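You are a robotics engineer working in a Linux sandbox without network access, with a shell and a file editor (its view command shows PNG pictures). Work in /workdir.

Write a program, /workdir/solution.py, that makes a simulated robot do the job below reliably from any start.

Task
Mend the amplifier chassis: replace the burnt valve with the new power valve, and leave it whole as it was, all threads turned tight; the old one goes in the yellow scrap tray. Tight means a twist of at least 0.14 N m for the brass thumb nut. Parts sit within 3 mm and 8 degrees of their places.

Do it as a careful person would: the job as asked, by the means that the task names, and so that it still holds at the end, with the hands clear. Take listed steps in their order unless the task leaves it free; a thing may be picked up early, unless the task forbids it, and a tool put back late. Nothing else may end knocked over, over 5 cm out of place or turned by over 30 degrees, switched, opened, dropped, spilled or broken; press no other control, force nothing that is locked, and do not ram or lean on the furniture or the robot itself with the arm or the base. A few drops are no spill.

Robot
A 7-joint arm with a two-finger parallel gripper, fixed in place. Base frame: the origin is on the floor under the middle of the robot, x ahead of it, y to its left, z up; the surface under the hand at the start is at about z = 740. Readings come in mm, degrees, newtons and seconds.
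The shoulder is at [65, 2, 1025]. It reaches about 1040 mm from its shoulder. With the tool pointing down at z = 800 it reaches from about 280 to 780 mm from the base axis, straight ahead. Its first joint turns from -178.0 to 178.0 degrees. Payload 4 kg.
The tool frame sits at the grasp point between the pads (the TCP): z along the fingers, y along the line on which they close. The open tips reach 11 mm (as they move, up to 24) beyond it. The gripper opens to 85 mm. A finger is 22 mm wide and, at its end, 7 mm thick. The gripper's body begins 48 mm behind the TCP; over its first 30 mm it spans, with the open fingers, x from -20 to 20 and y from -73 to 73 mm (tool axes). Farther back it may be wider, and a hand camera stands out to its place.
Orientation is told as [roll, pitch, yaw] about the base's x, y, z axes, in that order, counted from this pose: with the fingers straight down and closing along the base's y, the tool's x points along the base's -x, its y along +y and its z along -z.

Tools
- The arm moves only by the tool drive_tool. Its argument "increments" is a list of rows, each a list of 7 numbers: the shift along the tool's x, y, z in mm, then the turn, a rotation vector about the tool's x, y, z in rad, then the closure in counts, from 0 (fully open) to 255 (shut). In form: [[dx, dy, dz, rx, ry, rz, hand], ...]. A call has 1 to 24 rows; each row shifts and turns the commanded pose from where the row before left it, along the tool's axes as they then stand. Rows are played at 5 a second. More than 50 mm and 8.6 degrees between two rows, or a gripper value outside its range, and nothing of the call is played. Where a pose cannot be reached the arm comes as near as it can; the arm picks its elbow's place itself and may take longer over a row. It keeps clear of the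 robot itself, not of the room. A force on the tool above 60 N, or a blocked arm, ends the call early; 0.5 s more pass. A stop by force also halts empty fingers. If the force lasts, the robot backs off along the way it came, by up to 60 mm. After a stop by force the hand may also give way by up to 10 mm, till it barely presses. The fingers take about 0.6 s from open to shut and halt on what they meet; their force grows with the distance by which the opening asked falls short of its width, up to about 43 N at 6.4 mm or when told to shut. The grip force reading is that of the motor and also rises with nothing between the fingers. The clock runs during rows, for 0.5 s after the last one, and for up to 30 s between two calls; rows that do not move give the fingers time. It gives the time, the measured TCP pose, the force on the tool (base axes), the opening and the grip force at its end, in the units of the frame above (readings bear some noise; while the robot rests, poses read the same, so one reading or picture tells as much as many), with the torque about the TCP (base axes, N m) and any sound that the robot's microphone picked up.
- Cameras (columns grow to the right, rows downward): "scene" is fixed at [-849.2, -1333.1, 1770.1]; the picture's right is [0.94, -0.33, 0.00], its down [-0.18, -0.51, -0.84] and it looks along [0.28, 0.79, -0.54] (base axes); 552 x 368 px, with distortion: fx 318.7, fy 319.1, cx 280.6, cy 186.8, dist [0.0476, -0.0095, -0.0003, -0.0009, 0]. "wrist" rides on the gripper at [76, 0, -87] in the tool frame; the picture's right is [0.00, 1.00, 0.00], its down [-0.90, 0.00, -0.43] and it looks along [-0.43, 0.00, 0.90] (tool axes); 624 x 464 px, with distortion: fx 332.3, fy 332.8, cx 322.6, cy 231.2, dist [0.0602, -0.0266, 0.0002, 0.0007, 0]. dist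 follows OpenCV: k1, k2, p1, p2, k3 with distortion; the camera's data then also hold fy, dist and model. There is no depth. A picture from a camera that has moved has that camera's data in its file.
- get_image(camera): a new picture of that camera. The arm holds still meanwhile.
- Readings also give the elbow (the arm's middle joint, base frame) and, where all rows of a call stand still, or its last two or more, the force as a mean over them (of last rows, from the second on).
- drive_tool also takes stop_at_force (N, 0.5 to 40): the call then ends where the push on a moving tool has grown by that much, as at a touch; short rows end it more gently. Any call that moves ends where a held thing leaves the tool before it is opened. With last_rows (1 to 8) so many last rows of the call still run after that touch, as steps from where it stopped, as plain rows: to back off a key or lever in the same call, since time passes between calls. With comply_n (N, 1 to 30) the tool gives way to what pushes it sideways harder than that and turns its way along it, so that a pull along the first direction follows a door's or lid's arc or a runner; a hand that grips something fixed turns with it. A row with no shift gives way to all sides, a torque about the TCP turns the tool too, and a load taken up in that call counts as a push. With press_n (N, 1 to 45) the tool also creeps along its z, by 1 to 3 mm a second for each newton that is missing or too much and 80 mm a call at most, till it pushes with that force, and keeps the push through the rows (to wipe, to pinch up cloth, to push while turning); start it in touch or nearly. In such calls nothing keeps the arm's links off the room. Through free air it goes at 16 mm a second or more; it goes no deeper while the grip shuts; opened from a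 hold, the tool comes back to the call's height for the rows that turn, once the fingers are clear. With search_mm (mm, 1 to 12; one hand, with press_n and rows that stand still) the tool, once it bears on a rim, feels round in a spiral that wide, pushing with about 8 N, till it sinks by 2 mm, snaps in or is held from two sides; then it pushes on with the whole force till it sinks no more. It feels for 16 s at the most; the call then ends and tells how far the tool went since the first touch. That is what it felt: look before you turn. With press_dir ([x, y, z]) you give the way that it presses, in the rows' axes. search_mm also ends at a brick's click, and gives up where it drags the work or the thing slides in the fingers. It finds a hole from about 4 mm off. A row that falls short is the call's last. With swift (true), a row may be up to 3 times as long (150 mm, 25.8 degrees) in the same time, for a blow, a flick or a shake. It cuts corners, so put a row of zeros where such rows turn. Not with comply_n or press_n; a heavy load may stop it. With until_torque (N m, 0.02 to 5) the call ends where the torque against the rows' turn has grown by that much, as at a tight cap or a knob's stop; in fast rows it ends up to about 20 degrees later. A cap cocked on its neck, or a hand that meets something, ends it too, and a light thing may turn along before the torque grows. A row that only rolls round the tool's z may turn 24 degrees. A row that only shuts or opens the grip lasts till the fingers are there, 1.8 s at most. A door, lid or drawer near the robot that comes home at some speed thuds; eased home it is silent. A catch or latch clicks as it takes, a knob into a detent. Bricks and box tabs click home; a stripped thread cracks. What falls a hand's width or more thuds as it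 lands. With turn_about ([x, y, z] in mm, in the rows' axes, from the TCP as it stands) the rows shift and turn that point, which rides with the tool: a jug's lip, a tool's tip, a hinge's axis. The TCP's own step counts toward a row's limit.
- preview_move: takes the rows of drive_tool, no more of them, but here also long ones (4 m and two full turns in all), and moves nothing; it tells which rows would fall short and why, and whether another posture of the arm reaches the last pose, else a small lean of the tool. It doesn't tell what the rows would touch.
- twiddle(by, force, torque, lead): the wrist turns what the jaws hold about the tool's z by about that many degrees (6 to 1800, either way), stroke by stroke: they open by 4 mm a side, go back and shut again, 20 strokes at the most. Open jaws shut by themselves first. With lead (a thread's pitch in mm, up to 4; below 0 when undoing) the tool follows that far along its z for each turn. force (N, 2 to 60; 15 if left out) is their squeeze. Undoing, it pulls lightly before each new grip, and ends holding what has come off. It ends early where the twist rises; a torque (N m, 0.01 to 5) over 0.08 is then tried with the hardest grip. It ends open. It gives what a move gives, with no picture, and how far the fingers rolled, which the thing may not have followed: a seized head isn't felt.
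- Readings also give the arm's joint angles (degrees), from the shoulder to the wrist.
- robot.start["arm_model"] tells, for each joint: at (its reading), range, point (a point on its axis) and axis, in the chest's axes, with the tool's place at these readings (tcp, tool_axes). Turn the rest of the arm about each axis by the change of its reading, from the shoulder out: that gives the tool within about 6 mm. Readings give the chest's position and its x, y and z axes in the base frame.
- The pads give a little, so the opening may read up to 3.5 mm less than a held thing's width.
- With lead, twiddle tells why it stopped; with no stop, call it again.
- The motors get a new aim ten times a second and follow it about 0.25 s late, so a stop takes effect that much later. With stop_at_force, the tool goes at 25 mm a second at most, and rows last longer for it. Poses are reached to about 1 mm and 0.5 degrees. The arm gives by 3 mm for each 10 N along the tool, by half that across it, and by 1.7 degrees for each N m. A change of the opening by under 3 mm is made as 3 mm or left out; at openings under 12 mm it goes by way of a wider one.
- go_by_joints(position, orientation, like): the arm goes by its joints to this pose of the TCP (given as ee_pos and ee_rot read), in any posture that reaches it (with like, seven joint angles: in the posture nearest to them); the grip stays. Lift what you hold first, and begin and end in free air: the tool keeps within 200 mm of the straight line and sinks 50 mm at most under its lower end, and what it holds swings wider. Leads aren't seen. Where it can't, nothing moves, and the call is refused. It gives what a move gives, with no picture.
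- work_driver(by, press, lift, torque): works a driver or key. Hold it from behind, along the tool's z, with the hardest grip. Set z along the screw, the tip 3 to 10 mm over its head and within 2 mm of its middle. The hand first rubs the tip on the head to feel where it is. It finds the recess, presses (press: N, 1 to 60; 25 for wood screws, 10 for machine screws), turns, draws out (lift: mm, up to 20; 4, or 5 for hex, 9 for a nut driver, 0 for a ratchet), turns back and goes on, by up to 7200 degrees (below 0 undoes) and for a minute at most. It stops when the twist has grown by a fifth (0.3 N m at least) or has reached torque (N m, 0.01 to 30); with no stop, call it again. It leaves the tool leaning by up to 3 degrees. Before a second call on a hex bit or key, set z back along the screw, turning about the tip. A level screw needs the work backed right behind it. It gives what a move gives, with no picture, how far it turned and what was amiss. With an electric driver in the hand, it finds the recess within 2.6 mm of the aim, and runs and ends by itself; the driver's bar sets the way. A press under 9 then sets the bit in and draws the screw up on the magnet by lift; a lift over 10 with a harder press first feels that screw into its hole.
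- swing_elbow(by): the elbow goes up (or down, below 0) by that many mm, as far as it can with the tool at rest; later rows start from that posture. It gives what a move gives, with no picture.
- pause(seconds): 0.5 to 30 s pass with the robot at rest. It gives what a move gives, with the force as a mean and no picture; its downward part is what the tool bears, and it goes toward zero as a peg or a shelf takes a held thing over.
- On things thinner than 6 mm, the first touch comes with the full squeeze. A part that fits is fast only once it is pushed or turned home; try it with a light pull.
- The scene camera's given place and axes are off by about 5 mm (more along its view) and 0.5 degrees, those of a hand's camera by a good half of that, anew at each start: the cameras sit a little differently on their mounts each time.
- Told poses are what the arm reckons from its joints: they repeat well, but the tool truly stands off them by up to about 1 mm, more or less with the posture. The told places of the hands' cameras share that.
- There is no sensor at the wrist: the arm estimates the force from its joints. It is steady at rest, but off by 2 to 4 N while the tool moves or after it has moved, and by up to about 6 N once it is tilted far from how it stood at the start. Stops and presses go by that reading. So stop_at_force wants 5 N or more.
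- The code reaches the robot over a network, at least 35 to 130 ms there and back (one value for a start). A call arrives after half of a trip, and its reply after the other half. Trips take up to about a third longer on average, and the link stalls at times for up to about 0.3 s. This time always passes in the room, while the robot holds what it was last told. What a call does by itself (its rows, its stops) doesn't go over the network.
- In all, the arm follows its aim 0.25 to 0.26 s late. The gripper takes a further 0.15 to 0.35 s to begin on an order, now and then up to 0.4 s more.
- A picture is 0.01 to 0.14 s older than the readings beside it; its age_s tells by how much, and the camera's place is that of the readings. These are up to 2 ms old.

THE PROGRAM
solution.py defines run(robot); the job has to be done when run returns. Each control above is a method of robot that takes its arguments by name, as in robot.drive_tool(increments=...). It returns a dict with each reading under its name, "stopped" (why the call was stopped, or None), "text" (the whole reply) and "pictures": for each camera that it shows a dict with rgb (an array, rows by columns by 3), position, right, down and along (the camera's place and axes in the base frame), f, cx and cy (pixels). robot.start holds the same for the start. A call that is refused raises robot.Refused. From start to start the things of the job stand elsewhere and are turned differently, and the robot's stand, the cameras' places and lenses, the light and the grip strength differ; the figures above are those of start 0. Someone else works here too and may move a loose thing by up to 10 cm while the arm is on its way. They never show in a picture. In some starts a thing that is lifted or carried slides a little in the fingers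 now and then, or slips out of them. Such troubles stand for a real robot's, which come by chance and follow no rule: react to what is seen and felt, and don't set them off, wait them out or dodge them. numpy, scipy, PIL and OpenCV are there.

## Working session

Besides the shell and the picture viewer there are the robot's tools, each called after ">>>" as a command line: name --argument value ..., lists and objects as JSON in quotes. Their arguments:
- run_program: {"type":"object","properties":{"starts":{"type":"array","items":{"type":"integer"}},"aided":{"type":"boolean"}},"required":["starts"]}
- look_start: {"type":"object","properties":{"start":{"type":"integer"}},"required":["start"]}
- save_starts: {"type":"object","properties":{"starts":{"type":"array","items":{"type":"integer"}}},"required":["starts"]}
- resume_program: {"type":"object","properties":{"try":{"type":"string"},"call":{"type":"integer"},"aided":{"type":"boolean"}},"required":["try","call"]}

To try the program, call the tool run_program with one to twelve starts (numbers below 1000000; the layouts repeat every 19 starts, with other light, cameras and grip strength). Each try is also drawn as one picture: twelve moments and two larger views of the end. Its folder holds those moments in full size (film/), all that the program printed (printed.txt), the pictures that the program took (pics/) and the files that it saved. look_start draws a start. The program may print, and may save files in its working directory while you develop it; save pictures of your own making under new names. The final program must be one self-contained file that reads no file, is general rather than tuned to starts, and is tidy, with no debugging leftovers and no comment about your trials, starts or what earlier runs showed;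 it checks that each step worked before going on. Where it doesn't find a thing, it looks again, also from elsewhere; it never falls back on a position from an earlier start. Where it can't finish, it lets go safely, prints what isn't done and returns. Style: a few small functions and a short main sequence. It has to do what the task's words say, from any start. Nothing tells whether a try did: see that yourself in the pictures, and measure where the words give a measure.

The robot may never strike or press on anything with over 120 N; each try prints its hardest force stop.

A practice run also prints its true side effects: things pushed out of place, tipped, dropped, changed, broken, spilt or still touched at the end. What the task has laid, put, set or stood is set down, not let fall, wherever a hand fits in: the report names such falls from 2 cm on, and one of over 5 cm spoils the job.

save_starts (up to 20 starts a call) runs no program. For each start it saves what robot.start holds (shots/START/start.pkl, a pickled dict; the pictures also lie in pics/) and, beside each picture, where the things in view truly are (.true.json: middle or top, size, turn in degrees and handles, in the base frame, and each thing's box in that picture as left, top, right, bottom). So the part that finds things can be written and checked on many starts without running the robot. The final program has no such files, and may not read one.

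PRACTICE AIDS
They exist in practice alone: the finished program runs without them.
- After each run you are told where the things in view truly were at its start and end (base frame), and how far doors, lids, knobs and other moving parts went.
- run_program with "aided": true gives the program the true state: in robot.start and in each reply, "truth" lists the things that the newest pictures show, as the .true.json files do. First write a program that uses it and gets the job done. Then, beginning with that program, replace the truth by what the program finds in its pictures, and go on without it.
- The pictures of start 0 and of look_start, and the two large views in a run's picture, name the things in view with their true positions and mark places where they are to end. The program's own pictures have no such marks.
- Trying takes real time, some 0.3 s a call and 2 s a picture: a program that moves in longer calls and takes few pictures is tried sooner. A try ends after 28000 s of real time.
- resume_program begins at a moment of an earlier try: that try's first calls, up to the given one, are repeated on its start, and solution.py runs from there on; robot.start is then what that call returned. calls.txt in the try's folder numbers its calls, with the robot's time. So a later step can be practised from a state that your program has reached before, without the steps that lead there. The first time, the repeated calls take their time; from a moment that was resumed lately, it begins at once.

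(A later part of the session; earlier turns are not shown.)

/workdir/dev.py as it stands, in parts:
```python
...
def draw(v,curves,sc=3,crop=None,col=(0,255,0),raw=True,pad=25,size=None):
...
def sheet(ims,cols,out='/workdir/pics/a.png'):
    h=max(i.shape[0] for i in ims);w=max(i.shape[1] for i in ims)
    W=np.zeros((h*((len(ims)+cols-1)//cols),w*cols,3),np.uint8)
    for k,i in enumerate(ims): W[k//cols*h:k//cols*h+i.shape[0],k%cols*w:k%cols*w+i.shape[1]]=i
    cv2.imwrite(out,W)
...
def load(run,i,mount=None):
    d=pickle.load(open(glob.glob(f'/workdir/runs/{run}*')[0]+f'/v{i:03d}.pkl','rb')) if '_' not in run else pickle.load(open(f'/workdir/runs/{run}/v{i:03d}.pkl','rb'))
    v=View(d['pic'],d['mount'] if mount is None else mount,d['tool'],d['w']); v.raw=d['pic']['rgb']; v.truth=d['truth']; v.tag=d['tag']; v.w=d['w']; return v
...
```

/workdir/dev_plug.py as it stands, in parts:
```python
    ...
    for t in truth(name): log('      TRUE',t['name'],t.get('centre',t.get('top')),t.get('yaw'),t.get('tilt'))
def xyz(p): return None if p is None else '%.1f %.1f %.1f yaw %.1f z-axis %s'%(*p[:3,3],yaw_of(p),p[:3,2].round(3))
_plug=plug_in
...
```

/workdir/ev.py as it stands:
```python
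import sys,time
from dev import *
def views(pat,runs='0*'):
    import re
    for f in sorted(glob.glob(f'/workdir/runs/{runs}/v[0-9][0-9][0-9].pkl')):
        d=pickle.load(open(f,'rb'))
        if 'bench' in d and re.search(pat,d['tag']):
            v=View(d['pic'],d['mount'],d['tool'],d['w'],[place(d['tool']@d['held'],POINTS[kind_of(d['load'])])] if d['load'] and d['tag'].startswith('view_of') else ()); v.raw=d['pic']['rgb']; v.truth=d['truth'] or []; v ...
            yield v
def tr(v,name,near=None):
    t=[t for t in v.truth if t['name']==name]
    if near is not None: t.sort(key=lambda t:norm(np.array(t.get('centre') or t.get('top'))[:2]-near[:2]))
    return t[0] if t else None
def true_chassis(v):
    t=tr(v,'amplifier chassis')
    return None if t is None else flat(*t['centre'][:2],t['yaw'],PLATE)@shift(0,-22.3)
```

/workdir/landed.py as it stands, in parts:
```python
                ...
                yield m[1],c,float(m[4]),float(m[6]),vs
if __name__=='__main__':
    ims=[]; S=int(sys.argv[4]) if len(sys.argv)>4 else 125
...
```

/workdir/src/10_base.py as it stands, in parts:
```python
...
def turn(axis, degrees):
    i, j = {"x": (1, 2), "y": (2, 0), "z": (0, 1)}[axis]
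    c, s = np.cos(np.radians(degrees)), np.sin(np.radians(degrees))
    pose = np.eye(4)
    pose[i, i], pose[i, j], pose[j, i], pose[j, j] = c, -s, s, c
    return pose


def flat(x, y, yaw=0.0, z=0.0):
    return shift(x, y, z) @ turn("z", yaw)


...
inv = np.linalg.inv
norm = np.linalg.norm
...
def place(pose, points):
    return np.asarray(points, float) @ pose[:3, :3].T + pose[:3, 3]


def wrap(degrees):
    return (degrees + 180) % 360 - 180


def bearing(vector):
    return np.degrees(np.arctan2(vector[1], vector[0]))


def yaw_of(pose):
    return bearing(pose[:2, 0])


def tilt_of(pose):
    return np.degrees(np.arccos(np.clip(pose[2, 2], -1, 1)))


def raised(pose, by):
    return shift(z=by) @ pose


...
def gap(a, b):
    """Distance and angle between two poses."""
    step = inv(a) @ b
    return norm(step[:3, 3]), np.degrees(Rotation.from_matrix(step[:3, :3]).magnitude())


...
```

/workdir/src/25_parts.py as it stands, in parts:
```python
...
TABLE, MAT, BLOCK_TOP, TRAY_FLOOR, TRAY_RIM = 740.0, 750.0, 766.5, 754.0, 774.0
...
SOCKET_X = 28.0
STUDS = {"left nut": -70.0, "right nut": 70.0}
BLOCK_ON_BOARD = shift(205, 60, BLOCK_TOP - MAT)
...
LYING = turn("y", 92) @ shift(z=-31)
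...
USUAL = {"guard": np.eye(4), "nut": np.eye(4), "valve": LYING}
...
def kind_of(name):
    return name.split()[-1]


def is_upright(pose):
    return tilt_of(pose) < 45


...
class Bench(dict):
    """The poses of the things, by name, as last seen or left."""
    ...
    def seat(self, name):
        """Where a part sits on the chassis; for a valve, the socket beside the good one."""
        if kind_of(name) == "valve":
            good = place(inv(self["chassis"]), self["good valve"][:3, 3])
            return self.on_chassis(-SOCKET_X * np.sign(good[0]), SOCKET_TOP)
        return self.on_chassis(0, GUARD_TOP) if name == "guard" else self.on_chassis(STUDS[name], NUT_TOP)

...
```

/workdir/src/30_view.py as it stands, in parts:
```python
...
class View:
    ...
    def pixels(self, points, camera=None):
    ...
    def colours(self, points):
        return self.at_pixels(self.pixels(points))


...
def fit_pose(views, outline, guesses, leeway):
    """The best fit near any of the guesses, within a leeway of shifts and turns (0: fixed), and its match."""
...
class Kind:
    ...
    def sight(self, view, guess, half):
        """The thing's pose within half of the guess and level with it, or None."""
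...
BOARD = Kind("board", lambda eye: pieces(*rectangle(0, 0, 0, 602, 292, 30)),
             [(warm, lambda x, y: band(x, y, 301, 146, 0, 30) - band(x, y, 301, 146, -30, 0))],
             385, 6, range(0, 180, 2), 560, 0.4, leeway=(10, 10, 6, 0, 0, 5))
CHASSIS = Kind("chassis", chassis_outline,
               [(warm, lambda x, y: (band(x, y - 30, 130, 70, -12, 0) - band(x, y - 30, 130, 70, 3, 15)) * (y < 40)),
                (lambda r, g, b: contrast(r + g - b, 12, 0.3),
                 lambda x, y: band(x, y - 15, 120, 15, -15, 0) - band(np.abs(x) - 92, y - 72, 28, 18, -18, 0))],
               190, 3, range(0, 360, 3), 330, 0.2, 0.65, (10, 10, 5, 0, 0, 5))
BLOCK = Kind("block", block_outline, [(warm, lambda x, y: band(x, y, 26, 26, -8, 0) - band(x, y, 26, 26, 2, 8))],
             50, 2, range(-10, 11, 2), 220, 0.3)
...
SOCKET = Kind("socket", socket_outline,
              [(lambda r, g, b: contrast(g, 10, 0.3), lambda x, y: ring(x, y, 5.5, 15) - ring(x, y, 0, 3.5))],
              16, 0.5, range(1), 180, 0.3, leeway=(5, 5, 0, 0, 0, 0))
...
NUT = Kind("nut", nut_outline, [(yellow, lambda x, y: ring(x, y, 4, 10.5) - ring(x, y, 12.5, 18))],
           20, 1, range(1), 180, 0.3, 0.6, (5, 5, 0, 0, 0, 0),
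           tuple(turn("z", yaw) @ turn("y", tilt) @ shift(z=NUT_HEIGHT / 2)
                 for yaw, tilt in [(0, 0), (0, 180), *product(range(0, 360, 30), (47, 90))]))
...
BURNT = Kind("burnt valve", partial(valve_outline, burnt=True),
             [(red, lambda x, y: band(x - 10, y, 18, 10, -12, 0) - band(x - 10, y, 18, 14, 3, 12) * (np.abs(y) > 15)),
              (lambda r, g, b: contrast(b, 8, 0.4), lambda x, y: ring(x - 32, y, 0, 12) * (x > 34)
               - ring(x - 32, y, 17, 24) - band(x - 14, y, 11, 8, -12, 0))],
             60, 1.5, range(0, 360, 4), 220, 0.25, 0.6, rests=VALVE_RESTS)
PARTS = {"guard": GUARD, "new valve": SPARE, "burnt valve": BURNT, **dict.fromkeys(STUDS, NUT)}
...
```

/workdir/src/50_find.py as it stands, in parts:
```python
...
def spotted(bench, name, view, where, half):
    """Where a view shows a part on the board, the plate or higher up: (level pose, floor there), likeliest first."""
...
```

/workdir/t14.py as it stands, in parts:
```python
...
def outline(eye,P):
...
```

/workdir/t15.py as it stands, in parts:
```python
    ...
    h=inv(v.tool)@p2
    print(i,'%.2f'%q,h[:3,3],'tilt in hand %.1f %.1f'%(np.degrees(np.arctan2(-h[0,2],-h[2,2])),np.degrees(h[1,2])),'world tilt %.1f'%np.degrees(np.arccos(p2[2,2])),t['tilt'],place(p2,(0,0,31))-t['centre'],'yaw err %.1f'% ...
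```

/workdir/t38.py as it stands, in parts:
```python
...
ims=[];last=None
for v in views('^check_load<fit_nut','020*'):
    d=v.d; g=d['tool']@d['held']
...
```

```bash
        standing = is_upright(bench[name])
        take(arm, name, standing_grasps(range(-180, 180, 10)) if standing else loose_grasps(name, bench[name]))
        put_by(arm)
    raise Failed("the new valve could not be set upright")


def push_home(arm, socket):
    """Push the held valve down the rest of its way; tells if it is home."""
    for force in (32, 40):
        if 1.5 < height_over(arm, socket) < 12.5 and "snap" in arm.press(force):
            break
    return height_over(arm, socket) < 2.5


def plug_in(arm):
    """Push the held valve into the socket, stripe to the front and a little to the back so that its key clears."""
    socket = arm.bench.seat("new valve")
    hover(arm, [(0, socket)], 45)
    for aside in ((0, 1.2), (0, 2.2), (1, 1.2), (-1, 1.2), (0, 0), (0, 1.2, 3), (0, 1.2, -3)):
        seat = SOCKET.sight(check_stripe(arm), socket, 10)
        if seat is None:
            raise Failed("the socket is not where it should be")
        if place(inv(arm.held), (0, 0, 15))[2] > 62:
            raise Failed("the new valve has slid down the fingers")
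        touch_down(arm, seat @ flat(*aside), 17)
        if push_home(arm, seat):
            check_load(arm)
            arm.settle(arm.carrying(flat(*seat[:2, 3], yaw_of(arm.carried), arm.carried[2, 3])))
            return arm.release()
        arm.move(raised(arm.pose, 40 - height_over(arm, seat)), 4)
    raise Failed("the new valve does not go into its socket")


def fit_spare(arm):
    """Plug the new valve into the free socket and see that it stands home and upright; if not, push it so."""
    bench, name = arm.bench, "new valve"
    if not bench.is_mounted(name):
        take(arm, name, ready_spare(arm))
        plug_in(arm)
    for tilt in (2.5, 4, 6):
        locate(arm, name)
        if not bench.is_mounted(name):
            break
        if bench[name][2, 3] < SOCKET_TOP + 2 and tilt_of(bench[name]) < tilt:
            return
        reach_for(arm, name, standing_grasps(range(-90, 91, 10)))
        arm.grip(0)
        arm.hold(name, bench[name])
        arm.settle(arm.carrying(flat(*arm.carried[:2, 3], yaw_of(arm.carried), arm.carried[2, 3])))
        arm.press(32)
        arm.release()
    raise Failed("the new valve is not home in its socket")


# ---------------------------------------------------------------- the burnt valve

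def tray_places(arm):
    """Poses (cost, pose) for the held valve on the tray's floor, level or with one end a little raised."""
    tray = arm.bench["tray"]
    for rest in (set_down(arm.load, arm.held, lean) for lean in range(25, 70, 10)):
        for yaw in range(0, 360, 10):
            pose = flat(*tray[:2, 3], yaw_of(tray) + yaw, TRAY_FLOOR) @ rest
            if askew(arm.load, pose) < 25 and clearance(pose, POINTS["valve"], tray_solids(tray)[1:]) > 4:
                yield askew(arm.load, pose) / 5, pose


def lay_in_tray(arm):
    hover(arm, tray_places(arm), 150)
    seen = TRAY.sight(arm.look(past_load=True), arm.bench["tray"], 110)
    arm.bench["tray"] = find(arm, TRAY, arm.bench["tray"]) if seen is None else seen
    put_down(arm, tray_places(arm))


def scrap(arm):
    """Pull the burnt valve, or pick it up, until it is seen to lie in the tray."""
    bench, name = arm.bench, "burnt valve"
    for _ in range(4):
        find_tray(arm)
        if not bench.is_mounted(name):
            locate(arm, name)
        if np.all(np.abs(place(inv(bench["tray"]) @ bench[name], [(0, 0, 0), (0, 0, 64)])) < (60, 45, 20)):
            return
        upright = [(abs(side) / 60 + (45 - lean) / 5 + (along - 48) / 8, valve_grasp(along, side, lean))
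                   for side in range(-180, 180, 10) for lean in (25, 35, 45) for along in (48, 52, 56)]
        take(arm, name, upright if is_upright(bench[name]) else loose_grasps(name, bench[name]))
        lay_in_tray(arm)
    raise Failed("the burnt valve does not stay in the tray")


def remove_burnt_valve(arm):
    """Scrap the burnt valve; if it is out and gets lost from sight, it is looked for again at the end."""
    with suppress(Missing):
        scrap(arm)
    if arm.bench.is_mounted("burnt valve"):
        raise Failed("the burnt valve is still in its socket")


# ---------------------------------------------------------------- guard and nuts

def guard_grasps(bench):
    grasps = top_grasp("guard", 0), top_grasp("guard", 180)
    return [(min(posture([bench.seat("guard") @ grasp])[0], 50), grasp) for grasp in grasps]


def remove_guard(arm):
    if arm.bench.is_mounted("guard"):
        take(arm, "guard", guard_grasps(arm.bench))
        park(arm)
    lay_out(arm, "guard", guard_grasps)
    if arm.bench.is_mounted("guard"):
        raise Failed("the guard is still on its studs")


def fit_guard(arm):
    bench = arm.bench
    lay_out(arm, "guard", guard_grasps)
    if not bench.is_mounted("guard"):
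        take(arm, "guard", guard_grasps(bench))
        seat = hover(arm, [(0, bench.seat("guard") @ turn("z", yaw)) for yaw in (0, 180)], 45)
        check_load(arm)
        if not lower(arm, seat, 22, 2.5):
            arm.move(raised(arm.pose, 30), 5)
            raise Failed("the guard does not go onto its studs")
        arm.release()


def turning_grasp(bench, name, sense):
    """The grasp of a nut from which the wrist has a whole swing left in that sense."""
    return top_grasp(name, outward(bench.seat(name)) - 60 * sense - yaw_of(bench[name]))


def nut_grasps(name, bench):
    return [(abs(off) / 40, turn("z", off) @ turning_grasp(bench, name, 1)) for off in range(-180, 180, 15)]


def unscrew(arm, name):
    """Turn a nut up its stud till it comes off in the fingers."""
    bench = arm.bench
    reach_for(arm, name, [(0, turning_grasp(bench, name, -1))])
    while bench[name][2, 3] < NUT_TOP + THREAD - PITCH:
        arm.spin(-1)
        bench[name] = raised(bench[name], PITCH * SWING / 360)
    if not any("come off" in arm.twiddle(-720) for _ in range(2)):
        arm.grip(OPENING["nut"])
        arm.draw_back()
        raise Failed(f"the {name} does not come off")
    arm.opening = 0
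    arm.hold(name, arm.pose @ inv(top_grasp(name, 0)))
    lift(arm)


def remove_nut(arm, name):
    """Undo a nut and park it; one that falls out of reach may have to wait till the chassis is open."""
    if arm.bench.is_mounted(name):
        unscrew(arm, name)
        park(arm)
    with suppress(Missing):
        lay_out(arm, name, partial(nut_grasps, name))
    if arm.bench.is_mounted(name):
        raise Failed(f"the {name} is still on its stud")


def gather_nuts(arm):
    for name in STUDS:
        if abs(lowest(name, arm.bench[name]) - MAT) > 2 or askew(name, arm.bench[name]) > 1:
            lay_out(arm, name, partial(nut_grasps, name))


def set_on_stud(arm, name):
    """Bring a nut onto the start of its thread and leave the open fingers round it."""
    bench = arm.bench
    take(arm, name, nut_grasps(name, bench))
    stud = raised(bench.seat(name), THREAD)
    seat = hover(arm, [(0, flat(*stud[:2, 3], yaw_of(hand(outward(stud) - 60) @ arm.held), stud[2, 3]))], 35)
    check_load(arm)
    if not lower(arm, seat, 13, 3):
        arm.move(raised(arm.pose, 30), 5)
        raise Failed(f"the {name} does not go onto its stud")
    bench[name], arm.load = flat(*arm.carried[:2, 3], 0, stud[2, 3]), None
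    arm.grip(WIDTH["nut"] + 10)
    arm.settle(bench[name] @ turning_grasp(bench, name, 1))


def tighten(arm, name):
    """Turn the nut between the fingers down until a further twist no longer moves it."""
    bench = arm.bench
    while bench[name][2, 3] > NUT_TOP + 1.2 * PITCH:
        arm.spin(1)
        bench[name] = raised(bench[name], -PITCH * SWING / 360)
    bench[name] = flat(*bench[name][:2, 3], 0, NUT_TOP)
    tight = False
    for _ in range(8):
        was_tight, tight = tight, "torque" in arm.twiddle(720, torque=TIGHT)
        if was_tight and tight and abs(arm.state["fingers rolled"]) < 90:
            return arm.draw_back()
        if arm.width < WIDTH["nut"] / 2:
            break
        arm.move(raised(arm.pose, NUT_TOP + GRIP_HEIGHT["nut"] - arm.pose[2, 3]))
    arm.draw_back()
    raise Failed(f"the {name} does not get tight")


def fit_nut(arm, name):
    lay_out(arm, name, partial(nut_grasps, name))
    if arm.bench.is_mounted(name):
        reach_for(arm, name, [(0, turning_grasp(arm.bench, name, 1))])
    else:
        set_on_stud(arm, name)
    tighten(arm, name)


# ---------------------------------------------------------------- the job

def attempt(arm, step):
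    """Do a step; if it fails, look where the chassis is now, free the hand and go on from the state reached."""
    for left in range(5, -1, -1):
        try:
            put_by(arm)
            return step(arm)
        except (Failed, arm.robot.Refused) as failure:
            print(f"Trouble: {failure}.")
            if not left:
                raise
        if step is not survey:
            with suppress(Failed, arm.robot.Refused):
                find_chassis(arm)


def hands_clear(arm):
    """Set down what is held, where it is if there is no better place, and go up."""
    with suppress(Failed, arm.robot.Refused):
        put_by(arm)
    if arm.load:
        arm.move(raised(arm.pose, TABLE - lowest(arm.load, arm.carried)), 5, stop_at_force=7)
        arm.release()
    arm.go_up()
    arm.move(raised(arm.pose, 40))


def run(robot):
    arm = Arm(robot, Bench())
    steps = [("find the things", survey),
             ("stand the new valve ready", ready_spare),
             *[(f"take off the {name}", partial(remove_nut, name=name)) for name in STUDS],
             ("take off the guard", remove_guard),
             ("tell which valve is burnt", tell_valves_apart),
             ("take out the burnt valve", remove_burnt_valve),
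             ("have both nuts at hand", gather_nuts),
             ("plug in the new valve", fit_spare),
             ("put the guard back", fit_guard),
             *[(f"tighten the {name}", partial(fit_nut, name=name)) for name in STUDS],
             ("see the burnt valve lie in the tray", scrap)]
    try:
        while steps:
            attempt(arm, steps[0][1])
            del steps[0]
        print("The amplifier is mended.")
    except (Failed, robot.Refused):
        print("Not done: " + "; ".join(task for task, _ in steps) + ".")
    with suppress(Failed, robot.Refused):
        hands_clear(arm)
EOF
python3 - <<'EOF'
from edit import *
cut('A','    def press(self','    def spin(','''    def press(self, force, **options):
        """Push straight down with that force, then rest where the push has led; tells what was felt and heard."""
        down = (-self.pose[2, :3]).tolist()
        reply = self.robot.drive_tool(increments=[self.row()] * 8, press_n=force, press_dir=down, **options)
        self.note(reply)
        self.by_joints(self.pose, self.joints, 0)
        return reply["text"]

''')
EOF
./build.sh && wc -l solution.py && grep -h "snap" runs/020_*/log.txt | head -3 | cut -c1-400; grep -c "snap" runs/020_start116/calls.txt
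```

```text
1695 solution.py
    t485 W536 press<plug_in<fit_spare [278.4, -269.8, 880.8] [-0.1, -21.5, -86.3] F [-3.9, -1.1, 22.4] Tz 0.41 w 27.1 q [-31, 13, 5, 134, 40, 23, 94] heard: snap
    t505 W569 press<plug_in<fit_spare [278.3, -270.5, 880.7] [0.2, -22.0, -86.1] F [-2.9, 1.7, 20.0] Tz 0.45 w 27.1 q [-31, 12, 6, 135, 42, 22, 93] heard: snap
    t574 W642 press<straighten<fit_spare [280.4, -272.9, 877.0] [-0.2, -14.9, -107.0] F [-5.9, 2.4, 26.4] Tz 0.21 w 27.6 q [-38, 17, 0, 125, 24, 34, 91] heard: snap
0
```

```bash
cd /workdir && python3 - <<'EOF'
from ev import *
import collections
c=collections.Counter()
for f in glob.glob('runs/0[12]*/v[0-9][0-9][0-9].pkl'):
    d=pickle.load(open(f,'rb'))
    if 'bench' in d: c['<'.join(d['tag'].split('<')[:4])]+=1
for k,v in c.most_common(): print(v,k)
d=pickle.load(open('runs/020_start118/v020.pkl','rb')); print(d['truth'][:12])
EOF
cat e_misc.py | head -60
```

```text
120 calibrate<survey
108 view_of<find_standing_spare<find_spare<ready_spare
85 view_of<find<find_loose<find_spare
82 view_of<record<carry_and_drop<nut
71 view_of<find<survey
63 check_load<check_stripe<plug_in<fit_spare
63 view_of<find<find_chassis
45 check_load<check_stripe<stand_in_block<ready_spare
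42 
38 view_of<find_board<survey
38 find_board<survey
36 view_of<record<carry_and_drop<guard
34 check_load<fit_nut
33 view_of<find<find_loose<is_scrapped
33 check_load<stand_in_block<ready_spare
31 view_of<find<find_loose<scrap_burnt_valve
30 reach_for<take<ready_spare
30 view_of<calibrate<survey
30 view_of<straighten<fit_spare
29 reach_for<remove_nut
27 check_load<check_stripe<plug_in<plug_in
24 view_of<find<find_loose<fit_guard
24 nut<guarded
24 reach_for<nut<guarded
21 view_of<record<carry_and_drop<burnt
19 reach_for<take<ready_spare<new
18 reach_for<take<fit_nut
18 view_of<find<find_loose<fit_nut
17 inh
16 reach_for<take<fit_spare
16 view_of<find<find_loose
15 reach_for<take<fit_guard
15 reach_for<take<scrap_burnt_valve
15 reach_for<take<guard<guarded
14 view_of<tell_valves_apart
14 reach_for<take<remove_guard
13 view_of<record<carry_and_drop<new
13 check_load<stand_in_block<ready_spare<new
12 view_of<find_standing_spare<find_spare
11 check_load<plug_in<plug_in<fit_spare
11 check_load<scrap_burnt_valve
11 reach_for<take<new<guarded
11 check_load<fit_guard
10 view_of<find<find_loose<nut
9 reach_for<take<burnt<guarded
9 truly
8 view_of<find<find_loose<guard
7 reach_for<take<nut<guarded
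5 view_of<find<find_loose<drag_test
3 view_of<drag_test<guard<guarded
2 view_of<scrap_burnt_valve
2 inhand
2 check_load<fit_spare
2 reach_for<straighten<fit_spare
2 check_load<stand_in_block<ready_spare<fit_spare
2 view_of
1 reach_for<fit_nut
1 check_load<check_stripe
1 view_of<find<find_loose<remove_nut
[{'name': 'amplifier chassis', 'centre': [471.0, -506.0, 829.0], 'size': [260.0, 155.0, 158.0], 'yaw': -178.0, 'tilt': 0, 'foot_top_z': [750.0, 908.0]}, {'name': 'red valve guard', 'centre': [473.0, -363.0, 759.0], 'size': [168.0, 46.0, 17.0], 'yaw': -180.0, 'tilt': 0, 'foot_top_z': [750.0, 767.0]}, {'name': 'power valve', 'centre': [498.0, -483.0, 841.0], 'size': [31.0, 31.0, 90.0], 'yaw': -178.0, 'tilt': 0, 'foot_top_z': [796.0, 886.0]}, {'name': 'power valve', 'centre': [223.0, -514.0, 798.0], 'size': [31.0, 31.0, 90.0], 'yaw': -180.0, 'tilt': 0, 'foot_top_z': [753.0, 843.0]}, {'name': 'brass thumb nut', 'centre': [335.0, -384.0, 756.0], 'size': [22.0, 22.0, 13.0], 'yaw': 121.0, 'tilt': 0, 'foot_top_z': [750.0, 763.0]}, {'name': 'brass thumb nut', 'centre': [296.0, -464.0, 756.0], 'size': [22.0, 22.0, 13.0], 'yaw': 140.0, 'tilt': 0, 'foot_top_z': [750.0, 763.0]}, {'name': 'burnt valve', 'centre': [204.0, -375.0, 769.0], 'size': [31.0, 31.0, 90.0], 'yaw': 110.0, 'tilt': 92, 'foot_top_z': [749.0, 789.0]}, {'name': 'yellow scrap tray inside', 'top': [206.0, -379.0, 754.0], 'size': [122.0, 92.0], 'yaw': -180.0}, {'name': 'yellow scrap tray', 'centre': [206.0, -379.0, 762.0], 'size': [130.0, 100.0, 24.0], 'yaw': -180.0, 'tilt': 0, 'foot_top_z': [750.0, 774.0]}, {'name': 'amplifier board', 'centre': [428.0, -454.0, 753.0], 'size': [610.0, 300.0, 27.0], 'yaw': -180.0, 'tilt': 0, 'foot_top_z': [740.0, 767.0]}, {'name': 'amplifier leaflet', 'centre': [447.0, -726.0, 873.0], 'size':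 [420.0, 193.0, 265.0], 'yaw': -179.0, 'tilt': 0, 'foot_top_z': [740.0, 1005.0]}]
from ev import *
R=sys.argv[1] if len(sys.argv)>1 else '0*'
for v in views('check_load<stand_in|check_stripe<stand_in',R):
    b=Bench(v.d['bench']); t=tr(v,'amplifier board'); p=BLOCK.sight(v,b['block'],12)
    print('block',v.id,b['block'][:2,3],None if p is None else p[:2,3])
for v in views('reach_for<take<scrap',R):
    b=v.d['bench']['burnt valve']; p,q=fit_pose([v],partial(valve_outline,burnt=True),b,(3,3,0,0,0,0)); print('burnt',v.id,'%.2f'%q,p[:2,3],tr(v,'burnt valve')['centre'])
for v in views('^view_of<scrap|find_chassis|is_scrapped',R):
    t=tr(v,'burnt valve')
    if t is None or t['centre'][2]>790: continue
    g=flat(*t['centre'][:2],0,765.1); c=v.pixels(g[:3,3])
    if not (40<c[0]<580 and 40<c[1]<400): continue
    out=[]
    for s,p in islice(BURNT.search(v,g,150),3):
        p,q=fit_pose([v],BURNT.outline,p,BURNT.leeway); out.append('%.2f q%.2f %.1f'%(s,q,gap(p,g)[0]))
    print('lying burnt',v.id,out)
```

```bash
cd /workdir && cat > e_reg.py <<'EOF'
from ev import *
import re
TN={'guard':'red valve guard','new valve':'power valve','burnt valve':'burnt valve','left nut':'brass thumb nut','right nut':'brass thumb nut'}
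MID={'guard':-8.5,'nut':-6.5,'valve':31}
def mid(name,p): return place(p,(0,0,MID[kind_of(name)]))
def err(v,name,p):
    t=tr(v,TN[name],mid(name,p))
    return np.full(3,np.nan) if t is None else mid(name,p)-t['centre']
def summ(label,rows):
    q=np.array([r[1] for r in rows]); e=np.array([r[2] for r in rows])
    print(label,len(rows),'q min %.2f p10 %.2f med %.2f'%(q.min(),np.percentile(q,10),np.median(q)),'xy err med %.1f max %.1f'%(np.nanmedian(norm(e[:,:2],axis=1)),np.nanmax(norm(e[:,:2],axis=1))),'z med %.1f max %.1f'%(np.nanmedian(e[:,2]),np.nanmax(abs(e[:,2]))))
    for r in rows:
        if r[1]<0.7 or norm(r[2])>3.5: print('    ',r[0],'q%.2f'%r[1],r[2],*r[3:])
import collections
def reach(R):
    out=collections.defaultdict(list)
    for v in views('^reach_for',R):
        b=v.d['bench']; tcp=place(v.tool,(0,0,70))
        name=min((n for n in TN if n in b),key=lambda n:norm(mid(n,b[n])+(0,0,20*('valve' in n and is_upright(b[n])))-tcp)+(30 if n=='guard' and v.d['w']<50 else 0)+(99 if n!='guard' and v.d['w']>50 else 0))
        lee=(3,3,0,0,0,0 if is_upright(b[name]) and name!='guard' else 3)
        p,q=fit_pose([v],PARTS[name].outline,[b[name]],lee)
        out[name.replace('left ','').replace('right ','')+(' up' if b[name][2,3]>790 or 'valve' in name and is_upright(b[name]) else '')].append((v.id,q,err(v,name,p),'moved %.1f'%gap(p,b[name])[0]))
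    for k,r in out.items(): summ('reach '+k,r)
def held(R):
    out=collections.defaultdict(list)
    for v in views('^check_load',R):
        name=v.d['load']; g=v.tool@v.d['held']
        if not is_upright(g): continue
        lee={"nut": (0.5, 0.5, 4, 0, 0, 0), "guard": (2, 2, 3, 1, 1, 1), "valve": (2, 2, 3, 1.5, 1.5, 1.5)}[kind_of(name)]
        p,q=fit_pose([v],PARTS[name].outline,[raised(g,-s) for s in range(0,25,6)],lee)
        out[kind_of(name)].append((v.id,q,err(v,name,p),'moved',(p-g)[:3,3],'tilt %.1f'%tilt_of(p)))
    for k,r in out.items(): summ('held '+k,r)
def calib(R):
    rows=[]
    for v in views('calibrate',R):
        b=Bench(v.d['bench'])
        for n in STUDS:
            c=v.pixels(b.seat(n)[:3,3])
            if not (30<c[0]<590 and 30<c[1]<430) or np.isnan(v.colours([[b.seat(n)[:3,3]]])).any(): continue
            p=NUT.sight(v,b.seat(n),18); rows.append((v.id,0,np.zeros(3)) if p is None else (v.id,fit_pose([v],nut_outline,[p],NUT.leeway)[1],err(v,n,p)*.5))
    summ('calib',rows)
def lying(R):
    out=collections.defaultdict(list)
    for v in views('^view_of<find<find_loose',R):
        tag=v.d['tag']; b=Bench(v.d['bench']); tgt=place(v.camera,(0,-.14*200,200))
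        names=['new valve'] if 'find_spare' in tag else ['burnt valve'] if 'is_scrapped' in tag else ['guard'] if 'guard' in tag else list(STUDS) if 'nut' in tag else []
        names=[n for n in names if n in b]
        if not names: continue
        name=min(names,key=lambda n:norm(v.pixels(mid(n,b[n]))-(320,185)))
        far=norm(v.camera[:3,3]-mid(name,b[name])); t0=time.time()
        s=spotted(b,name,v,b[name]@inv(USUAL[kind_of(name)]),0.7*far)
        if not s: out[name].append((v.id,0,np.zeros(3),'none',far)); continue
        g=s[0][0]@USUAL[kind_of(name)]
        p,q=fit_pose([v],PARTS[name].outline,[g],PARTS[name].leeway)
        out[name].append((v.id,q,err(v,name,p),'n',len(s),'far %.0f'%far,'floor',s[0][1],'%.1fs'%(time.time()-t0)))
    for k,r in out.items(): summ('lying '+k,r)
def level(R):
    rows=[]
    for v in views('^view_of<find<(survey|find_chassis)',R):
        t=true_chassis(v)
        if t is None: continue
        p=CHASSIS.sight(v,t@flat(10,5,3),60); rows.append((v.id,0,np.zeros(3)) if p is None else (v.id,fit_pose([v],chassis_outline,[p],CHASSIS.leeway)[1],(p-t)[:3,3]*.5,'yaw %.1f'%wrap(yaw_of(p)-yaw_of(t))))
    summ('chassis',rows); rows=[]
    for v in views('^view_of<find_board',R):
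        t=tr(v,'amplifier board'); t=flat(*t['centre'][:2],t['yaw'],MAT)
        p=BOARD.sight(v,t@flat(10,5,3),60); rows.append((v.id,0,np.zeros(3)) if p is None else (v.id,fit_pose([v],BOARD.outline,[p],BOARD.leeway)[1]+.2,(p-t)[:3,3]*.3))
    summ('board',rows); rows=[]
    for v in views('check_stripe<plug_in',R):
        s=Bench(v.d['bench']).seat('new valve'); p=SOCKET.sight(v,s,10)
        rows.append((v.id,0,np.zeros(3)) if p is None else (v.id,fit_pose([v],socket_outline,[p],SOCKET.leeway)[1],(p-s)[:3,3]))
    summ('socket',rows); rows=[]
    for v in views('check_load<stand_in',R):
        s=v.d['bench']['block']; p=BLOCK.sight(v,s,12)
        rows.append((v.id,0,np.zeros(3)) if p is None else (v.id,fit_pose([v],block_outline,[p],BLOCK.leeway)[1]+.1,(p-s)[:3,3]*.3))
    summ('block',rows); rows=[]
    vs=list(views('^view_of<straighten',R))
    for a,c in zip(vs[::2],vs[1::2]):
        socket=Bench(a.d['bench']).seat('new valve'); leaning=[socket@flat(0,0,yaw,9)@turn('y',14) for yaw in range(0,360,45)]
        p,q=fit_pose([a,c],valve_outline,[socket,raised(socket,10),*leaning],(2,2,3,3,3,0)); rows.append((a.id,q,err(a,'new valve',p)))
        print('   ',a.id,'q%.2f'%q,'tilt %.1f'%tilt_of(p),'z %.1f'%p[2,3],tr(a,'power valve',p[:3,3])['tilt'],tr(a,'power valve',p[:3,3])['foot_top_z'])
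if __name__=='__main__':
    for f in sys.argv[2:]: globals()[f](sys.argv[1])
EOF
(python3 e_reg.py '0[12]*' reach held calib > o1.txt 2>&1 &  python3 e_reg.py '0[12]*' level > o2.txt 2>&1; wait); cat o1.txt o2.txt | cut -c1-170
```

```text
reach new valve 36 q min 0.65 p10 0.74 med 0.83 xy err med 1.5 max 3.4 z med 0.1 max 0.1
     020_start123:011 q0.65 [-0.12 -1.59  0.1 ] moved 1.0
reach new valve up 42 q min 0.71 p10 0.77 med 0.89 xy err med 1.2 max 3.7 z med -0.5 max 0.5
     020_start121:021 q0.93 [ 2.81 -2.11 -0.5 ] moved 0.6
     021_start146:035 q0.81 [ 1.77  3.27 -0.5 ] moved 3.1
reach nut up 54 q min 0.85 p10 0.91 med 0.95 xy err med 1.1 max 2.5 z med -0.5 max 1.2
reach guard up 26 q min 0.77 p10 0.83 med 0.90 xy err med 1.0 max 2.1 z med -0.5 max 0.5
reach burnt valve up 24 q min 0.67 p10 0.78 med 0.85 xy err med 1.3 max 3.7 z med 0.0 max 0.0
     020_start132:029 q0.85 [ 3.65 -0.21  0.  ] moved 2.5
     021_start138:029 q0.67 [-0.95 -0.01  0.  ] moved 1.1
reach guard 18 q min 0.38 p10 0.68 med 0.94 xy err med 1.5 max 52.6 z med -0.5 max 0.5
     020_start118:032 q0.38 [-52.6   -0.58  -0.5 ] moved 3.1
     020_start130:044 q0.53 [-11.13  13.    -0.5 ] moved 2.8
reach nut 25 q min 0.88 p10 0.91 med 0.93 xy err med 1.2 max 2.1 z med 0.5 max 0.5
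held valve 208 q min 0.23 p10 0.83 med 0.90 xy err med 1.7 max 55.1 z med -0.6 max 31.2
     018_start17:014 q0.23 [-36.83  11.54 -31.24] moved [ -4.36   2.6  -17.51] tilt 0.8
     018_start17:016 q0.31 [ 13.97 -32.23 -10.57] moved [ 1.55 -0.24  0.53] tilt 0.9
     018_start17:020 q0.33 [ 12.29 -29.82  -9.34] moved [-0.92  1.16  0.99] tilt 1.1
     018_start17:024 q0.29 [  9.1  -28.71  -8.72] moved [-1.35  2.38  0.95] tilt 2.6
     019_start16:000 q0.44 [ -5.37 -54.82  21.36] moved [  2.77   1.77 -19.19] tilt 2.7
     020_start118:028 q0.84 [ 0.17 -2.2  -2.92] moved [ 0.63  1.67 -0.88] tilt 3.3
     020_start119:036 q0.90 [ 2.89 -0.25 -1.97] moved [ 1.37  0.47 -0.96] tilt 1.5
     020_start119:037 q0.94 [ 3.02  0.13 -2.09] moved [-0.58  0.25  0.25] tilt 1.1
     020_start123:013 q0.90 [ 2.84 -2.6  -1.55] moved [ 0.32 -0.72 -0.44] tilt 2.0
     020_start124:033 q0.93 [ 1.72  2.49 -2.09] moved [ 0.79  0.91 -1.24] tilt 0.7
     020_start124:034 q0.93 [ 1.75  2.52 -2.17] moved [-0.85  0.42 -0.9 ] tilt 0.1
     020_start132:015 q0.86 [ 3.17 -1.49  0.63] moved [ 2.31 -1.74 -2.5 ] tilt 1.1
     021_start141:036 q0.44 [ -0.39 -19.87  -1.79] moved [-1.7  -0.7  -0.87] tilt 2.3
held guard 11 q min 0.87 p10 0.90 med 0.95 xy err med 1.3 max 1.7 z med -0.1 max 0.7
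held nut 34 q min 0.85 p10 0.93 med 0.97 xy err med 1.0 max 2.0 z med -0.3 max 2.2
calib 227 q min 0.72 p10 0.86 med 0.95 xy err med 1.4 max 4.0 z med -0.2 max 0.2
     021_start141:007 q0.93 [ 3.93  0.61 -0.25]
chassis 134 q min 0.00 p10 0.83 med 0.93 xy err med 0.9 max 26.0 z med 0.0 max 0.0
     017_start8:002 q0.69 [ 0.46 -1.09  0.  ] yaw 0.1
     018_start4:004 q0.00 [0. 0. 0.]
     018_start4:010 q0.69 [  0.91 -25.73   0.  ] yaw 1.1
     018_start4:016 q0.68 [  0.86 -25.83   0.  ] yaw 1.2
     018_start4:022 q0.65 [  1.08 -25.99   0.  ] yaw 1.2
     020_start128:020 q0.00 [0. 0. 0.]
     020_start128:022 q0.00 [0. 0. 0.]
Traceback (most recent call last):
  File "/workdir/e_reg.py", line 82, in <module>
    for f in sys.argv[2:]: globals()[f](sys.argv[1])
                           ~~~~~~~~~~~~^^^^^^^^^^^^^
  File "/workdir/e_reg.py", line 65, in level
    t=tr(v,'amplifier board'); t=flat(*t['centre'][:2],t['yaw'],MAT)
                                       ~^^^^^^^^^^
TypeError: 'NoneType' object is not subscriptable
```

```bash
cd /workdir && sed -i "s/        t=tr(v,'amplifier board'); t=flat/        if tr(v,'amplifier board') is None: continue\n        t=tr(v,'amplifier board'); t=flat/; s/    for v in views('^view_of<find<(survey|find_chassis)',R):/    for v in views('^view_of<find<survey',R):/" e_reg.py && (OMP_NUM_THREADS=1 python3 e_reg.py '0[12]*' lying > o1.txt 2>&1 & OMP_NUM_THREADS=1 python3 e_reg.py '0[12]*' level > o2.txt 2>&1; wait); cat o1.txt o2.txt | cut -c1-170
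```

```text
lying new valve 85 q min 0.00 p10 0.38 med 0.82 xy err med 1.3 max 171.7 z med 0.1 max 66.3
     017_start0:009 q0.20 [ 72.76  -4.92 -32.86] n 1 far 191 floor 750.0 1.2s
     017_start0:010 q0.43 [131.93  50.98  30.14] n 7 far 323 floor 805.0 6.9s
     017_start0:011 q0.40 [132.94  48.56  30.14] n 6 far 320 floor 805.0 6.6s
     017_start0:012 q0.49 [-14.7  -90.63  64.25] n 14 far 410 floor 893.0 7.0s
     017_start0:015 q0.00 [0. 0. 0.] none 191.1585590754321
     017_start0:016 q0.33 [132.74 108.93  30.14] n 8 far 323 floor 805.0 6.5s
     017_start0:017 q0.43 [125.9   48.1   30.14] n 4 far 321 floor 805.0 6.6s
     017_start0:018 q0.51 [-13.66 -93.43  64.25] n 16 far 408 floor 893.0 7.3s
     017_start0:021 q0.00 [0. 0. 0.] none 190.23581973988254
     017_start0:022 q0.44 [136.5   50.27  30.14] n 7 far 322 floor 805.0 6.9s
     017_start0:023 q0.35 [133.8   48.47  30.14] n 5 far 321 floor 805.0 6.8s
     017_start0:024 q0.51 [-13.87 -92.88  64.25] n 14 far 410 floor 893.0 7.4s
     017_start0:027 q0.00 [0. 0. 0.] none 190.36462008200945
     017_start0:028 q0.35 [132.59 109.1   30.14] n 8 far 322 floor 805.0 6.8s
     017_start0:029 q0.38 [132.17  53.57  30.14] n 4 far 320 floor 805.0 6.6s
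     017_start0:030 q0.52 [-13.84 -93.79  66.31] n 15 far 409 floor 893.0 7.1s
     020_start132:009 q0.65 [2.7  0.23 0.04] n 3 far 188 floor 750.0 1.9s
     021_start138:035 q0.34 [-41.    56.48   0.14] n 17 far 226 floor 750.0 2.2s
     021_start146:010 q0.38 [-74.81 130.99   4.04] n 2 far 163 floor 750.0 1.0s
lying guard 32 q min 0.00 p10 0.30 med 0.95 xy err med 1.4 max 197.3 z med -0.5 max 128.5
     020_start124:060 q0.00 [0. 0. 0.] none 258.59690972209677
     020_start124:061 q0.82 [-0.08  2.91 -6.5 ] n 6 far 409 floor 750.0 3.2s
     020_start124:062 q0.60 [ 2.2   0.47 -6.5 ] n 14 far 316 floor 750.0 2.5s
     020_start124:064 q0.66 [ 1.02  1.95 -6.5 ] n 14 far 259 floor 750.0 2.1s
     020_start124:066 q0.70 [ 0.5   1.31 -6.5 ] n 14 far 259 floor 750.0 2.0s
     021_start139:028 q0.21 [137.47  28.26 -14.5 ] n 5 far 255 floor 750.0 1.2s
     021_start139:029 q0.29 [ -99.73 -170.23  128.5 ] n 15 far 407 floor 893.0 1.8s
     021_start139:030 q0.40 [  8.49  13.6  -14.5 ] n 10 far 276 floor 750.0 1.3s
     021_start139:031 q0.25 [  8.6   10.37 -14.5 ] n 15 far 406 floor 750.0 1.8s
     021_start139:032 q0.42 [-19.54 -13.36 -14.5 ] n 16 far 430 floor 750.0 2.0s
lying left nut 15 q min 0.84 p10 0.88 med 0.95 xy err med 1.1 max 2.6 z med 0.5 max 0.5
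lying right nut 14 q min 0.92 p10 0.92 med 0.96 xy err med 1.3 max 2.5 z med 0.5 max 0.5
lying burnt valve 33 q min 0.08 p10 0.37 med 0.58 xy err med 4.0 max 148.6 z med 0.1 max 13.9
     020_start116:019 q0.58 [ 2.46 -3.05  0.14] n 11 far 210 floor 750.0 1.3s
     020_start116:021 q0.50 [ 2.41 -3.24  0.14] n 14 far 210 floor 750.0 1.3s
     020_start116:022 q0.48 [126.19 -78.53  -3.86] n 7 far 342 floor 750.0 6.7s
     020_start118:017 q0.52 [ 2.38 -5.1   0.14] n 5 far 213 floor 750.0 1.9s
     020_start118:019 q0.45 [ 2.72 -5.3   0.14] n 7 far 212 floor 750.0 2.2s
     020_start121:017 q0.43 [ 4.19 -1.94  0.14] n 8 far 213 floor 750.0 1.9s
     020_start121:018 q0.50 [ 4.95 -1.13  0.14] n 6 far 293 floor 750.0 2.9s
     020_start121:019 q0.38 [ 5.25 -0.5   0.14] n 7 far 214 floor 750.0 2.1s
     020_start123:029 q0.37 [3.32 2.28 0.14] n 10 far 208 floor 750.0 1.3s
     020_start123:031 q0.52 [6.09 6.01 0.14] n 11 far 208 floor 750.0 1.5s
     020_start123:033 q0.47 [-4.76 -4.99  0.14] n 13 far 208 floor 750.0 2.2s
     020_start125:031 q0.30 [-93.34 -82.1  -13.86] n 10 far 213 floor 750.0 3.0s
     020_start125:033 q0.08 [-92.17 -79.58 -13.86] n 10 far 212 floor 750.0 2.8s
     020_start125:036 q0.63 [3.17 3.35 0.14] n 11 far 433 floor 750.0 9.8s
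     020_start126:029 q0.17 [-70.06 -98.11 -13.86] n 8 far 210 floor 750.0 1.4s
     020_start129:023 q0.38 [-122.56  -67.14  -13.86] n 9 far 210 floor 750.0 1.3s
     020_start130:031 q0.38 [3.64 6.05 0.14] n 13 far 215 floor 750.0 2.2s
     020_start132:032 q0.45 [-93.8   82.3  -13.86] n 9 far 216 floor 750.0 2.4s
chassis 71 q min 0.00 p10 0.84 med 0.94 xy err med 1.2 max 26.0 z med 0.0 max 0.0
     017_start8:002 q0.69 [ 0.46 -1.09  0.  ] yaw 0.1
     018_start4:004 q0.00 [0. 0. 0.]
     018_start4:010 q0.69 [  0.91 -25.73   0.  ] yaw 1.1
     018_start4:016 q0.68 [  0.86 -25.83   0.  ] yaw 1.2
     018_start4:022 q0.65 [  1.08 -25.99   0.  ] yaw 1.2
Traceback (most recent call last):
  File "/workdir/e_reg.py", line 83, in <module>
    for f in sys.argv[2:]: globals()[f](sys.argv[1])
                           ~~~~~~~~~~~~^^^^^^^^^^^^^
  File "/workdir/e_reg.py", line 68, in level
    summ('board',rows); rows=[]
    ~~~~^^^^^^^^^^^^^^
  File "/workdir/e_reg.py", line 11, in summ
    print(label,len(rows),'q min %.2f p10 %.2f med %.2f'%(q.min(),np.percentile(q,10),np.median(q)),'xy err med %.1f max %.1f'%(np.nanmedian(norm(e[:,:2],axis=1)),np.nanm
                                                          ~~~~~^^
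ValueError: zero-size array to reduction operation minimum which has no identity
```

```bash
cd /workdir && cat > t41.py <<'EOF'
from e_reg import *
ims=[]
seen=set()
for v in views('^view_of<find<find_loose<is_scrapped','020*'):
    r=v.id.split(':')[0]
    if r in seen: continue
    seen.add(r); t=tr(v,'burnt valve'); b=v.d['bench']['burnt valve']
    g=flat(*t['centre'][:2],bearing(b[:2,2]),t['centre'][2])@LYING
    p,q=fit_pose([v],BURNT.outline,[g@turn('x',a) for a in (0,)],BURNT.leeway)
    c=v.pixels(np.array(t['centre'])); crop=np.int32(np.r_[c-95,c+95]).clip(0)
    o=place(p,BURNT.outline(place(inv(p),v.camera[:3,3])))
    im=draw(v,list(o[:,:1]),crop=tuple(crop),size=370); cv2.putText(im,f'{v.id[9:]} q{q:.2f}',(3,15),0,.5,(0,255,255),1); ims.append(im)
    print(v.id,q,err(v,'burnt valve',p),err(v,'burnt valve',b),t['tilt'])
sheet(ims,4)
EOF
python3 t41.py
```

```text
020_start116:019 0.85 [0.54 0.21 0.  ] [-2.14 -0.69  3.62] 92
020_start118:017 0.8833333333333333 [ 0.5  -0.32  0.  ] [ 4.32 -3.4   3.38] 92
020_start119:032 0.8666666666666667 [1.09 0.8  0.  ] [-0.27 -3.13  1.69] 92
020_start121:017 0.8833333333333333 [ 1.83 -0.28  0.  ] [ 0.21 -3.06  2.87] 92
020_start123:029 0.7666666666666667 [-0.02  0.34  0.  ] [ 1.11 -0.62  4.97] 92
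020_start124:017 0.9666666666666667 [ 0.45 -0.36  0.  ] [-0.62 -6.53  2.81] 92
020_start125:031 0.9 [-1.33  0.05  0.  ] [ 1.58 -0.76  3.75] 92
020_start126:027 0.9 [0.58 0.93 0.  ] [ 1.8  -3.29  3.16] 92
020_start129:023 0.8833333333333333 [ 0.89 -1.2   0.  ] [-2.92  3.1   3.27] 92
020_start130:031 0.8166666666666667 [0.45 0.71 0.  ] [-0.35 -1.81  3.34] 92
020_start132:032 0.9166666666666666 [2.8 0.1 0. ] [-1.39  2.64  1.97] 92
```

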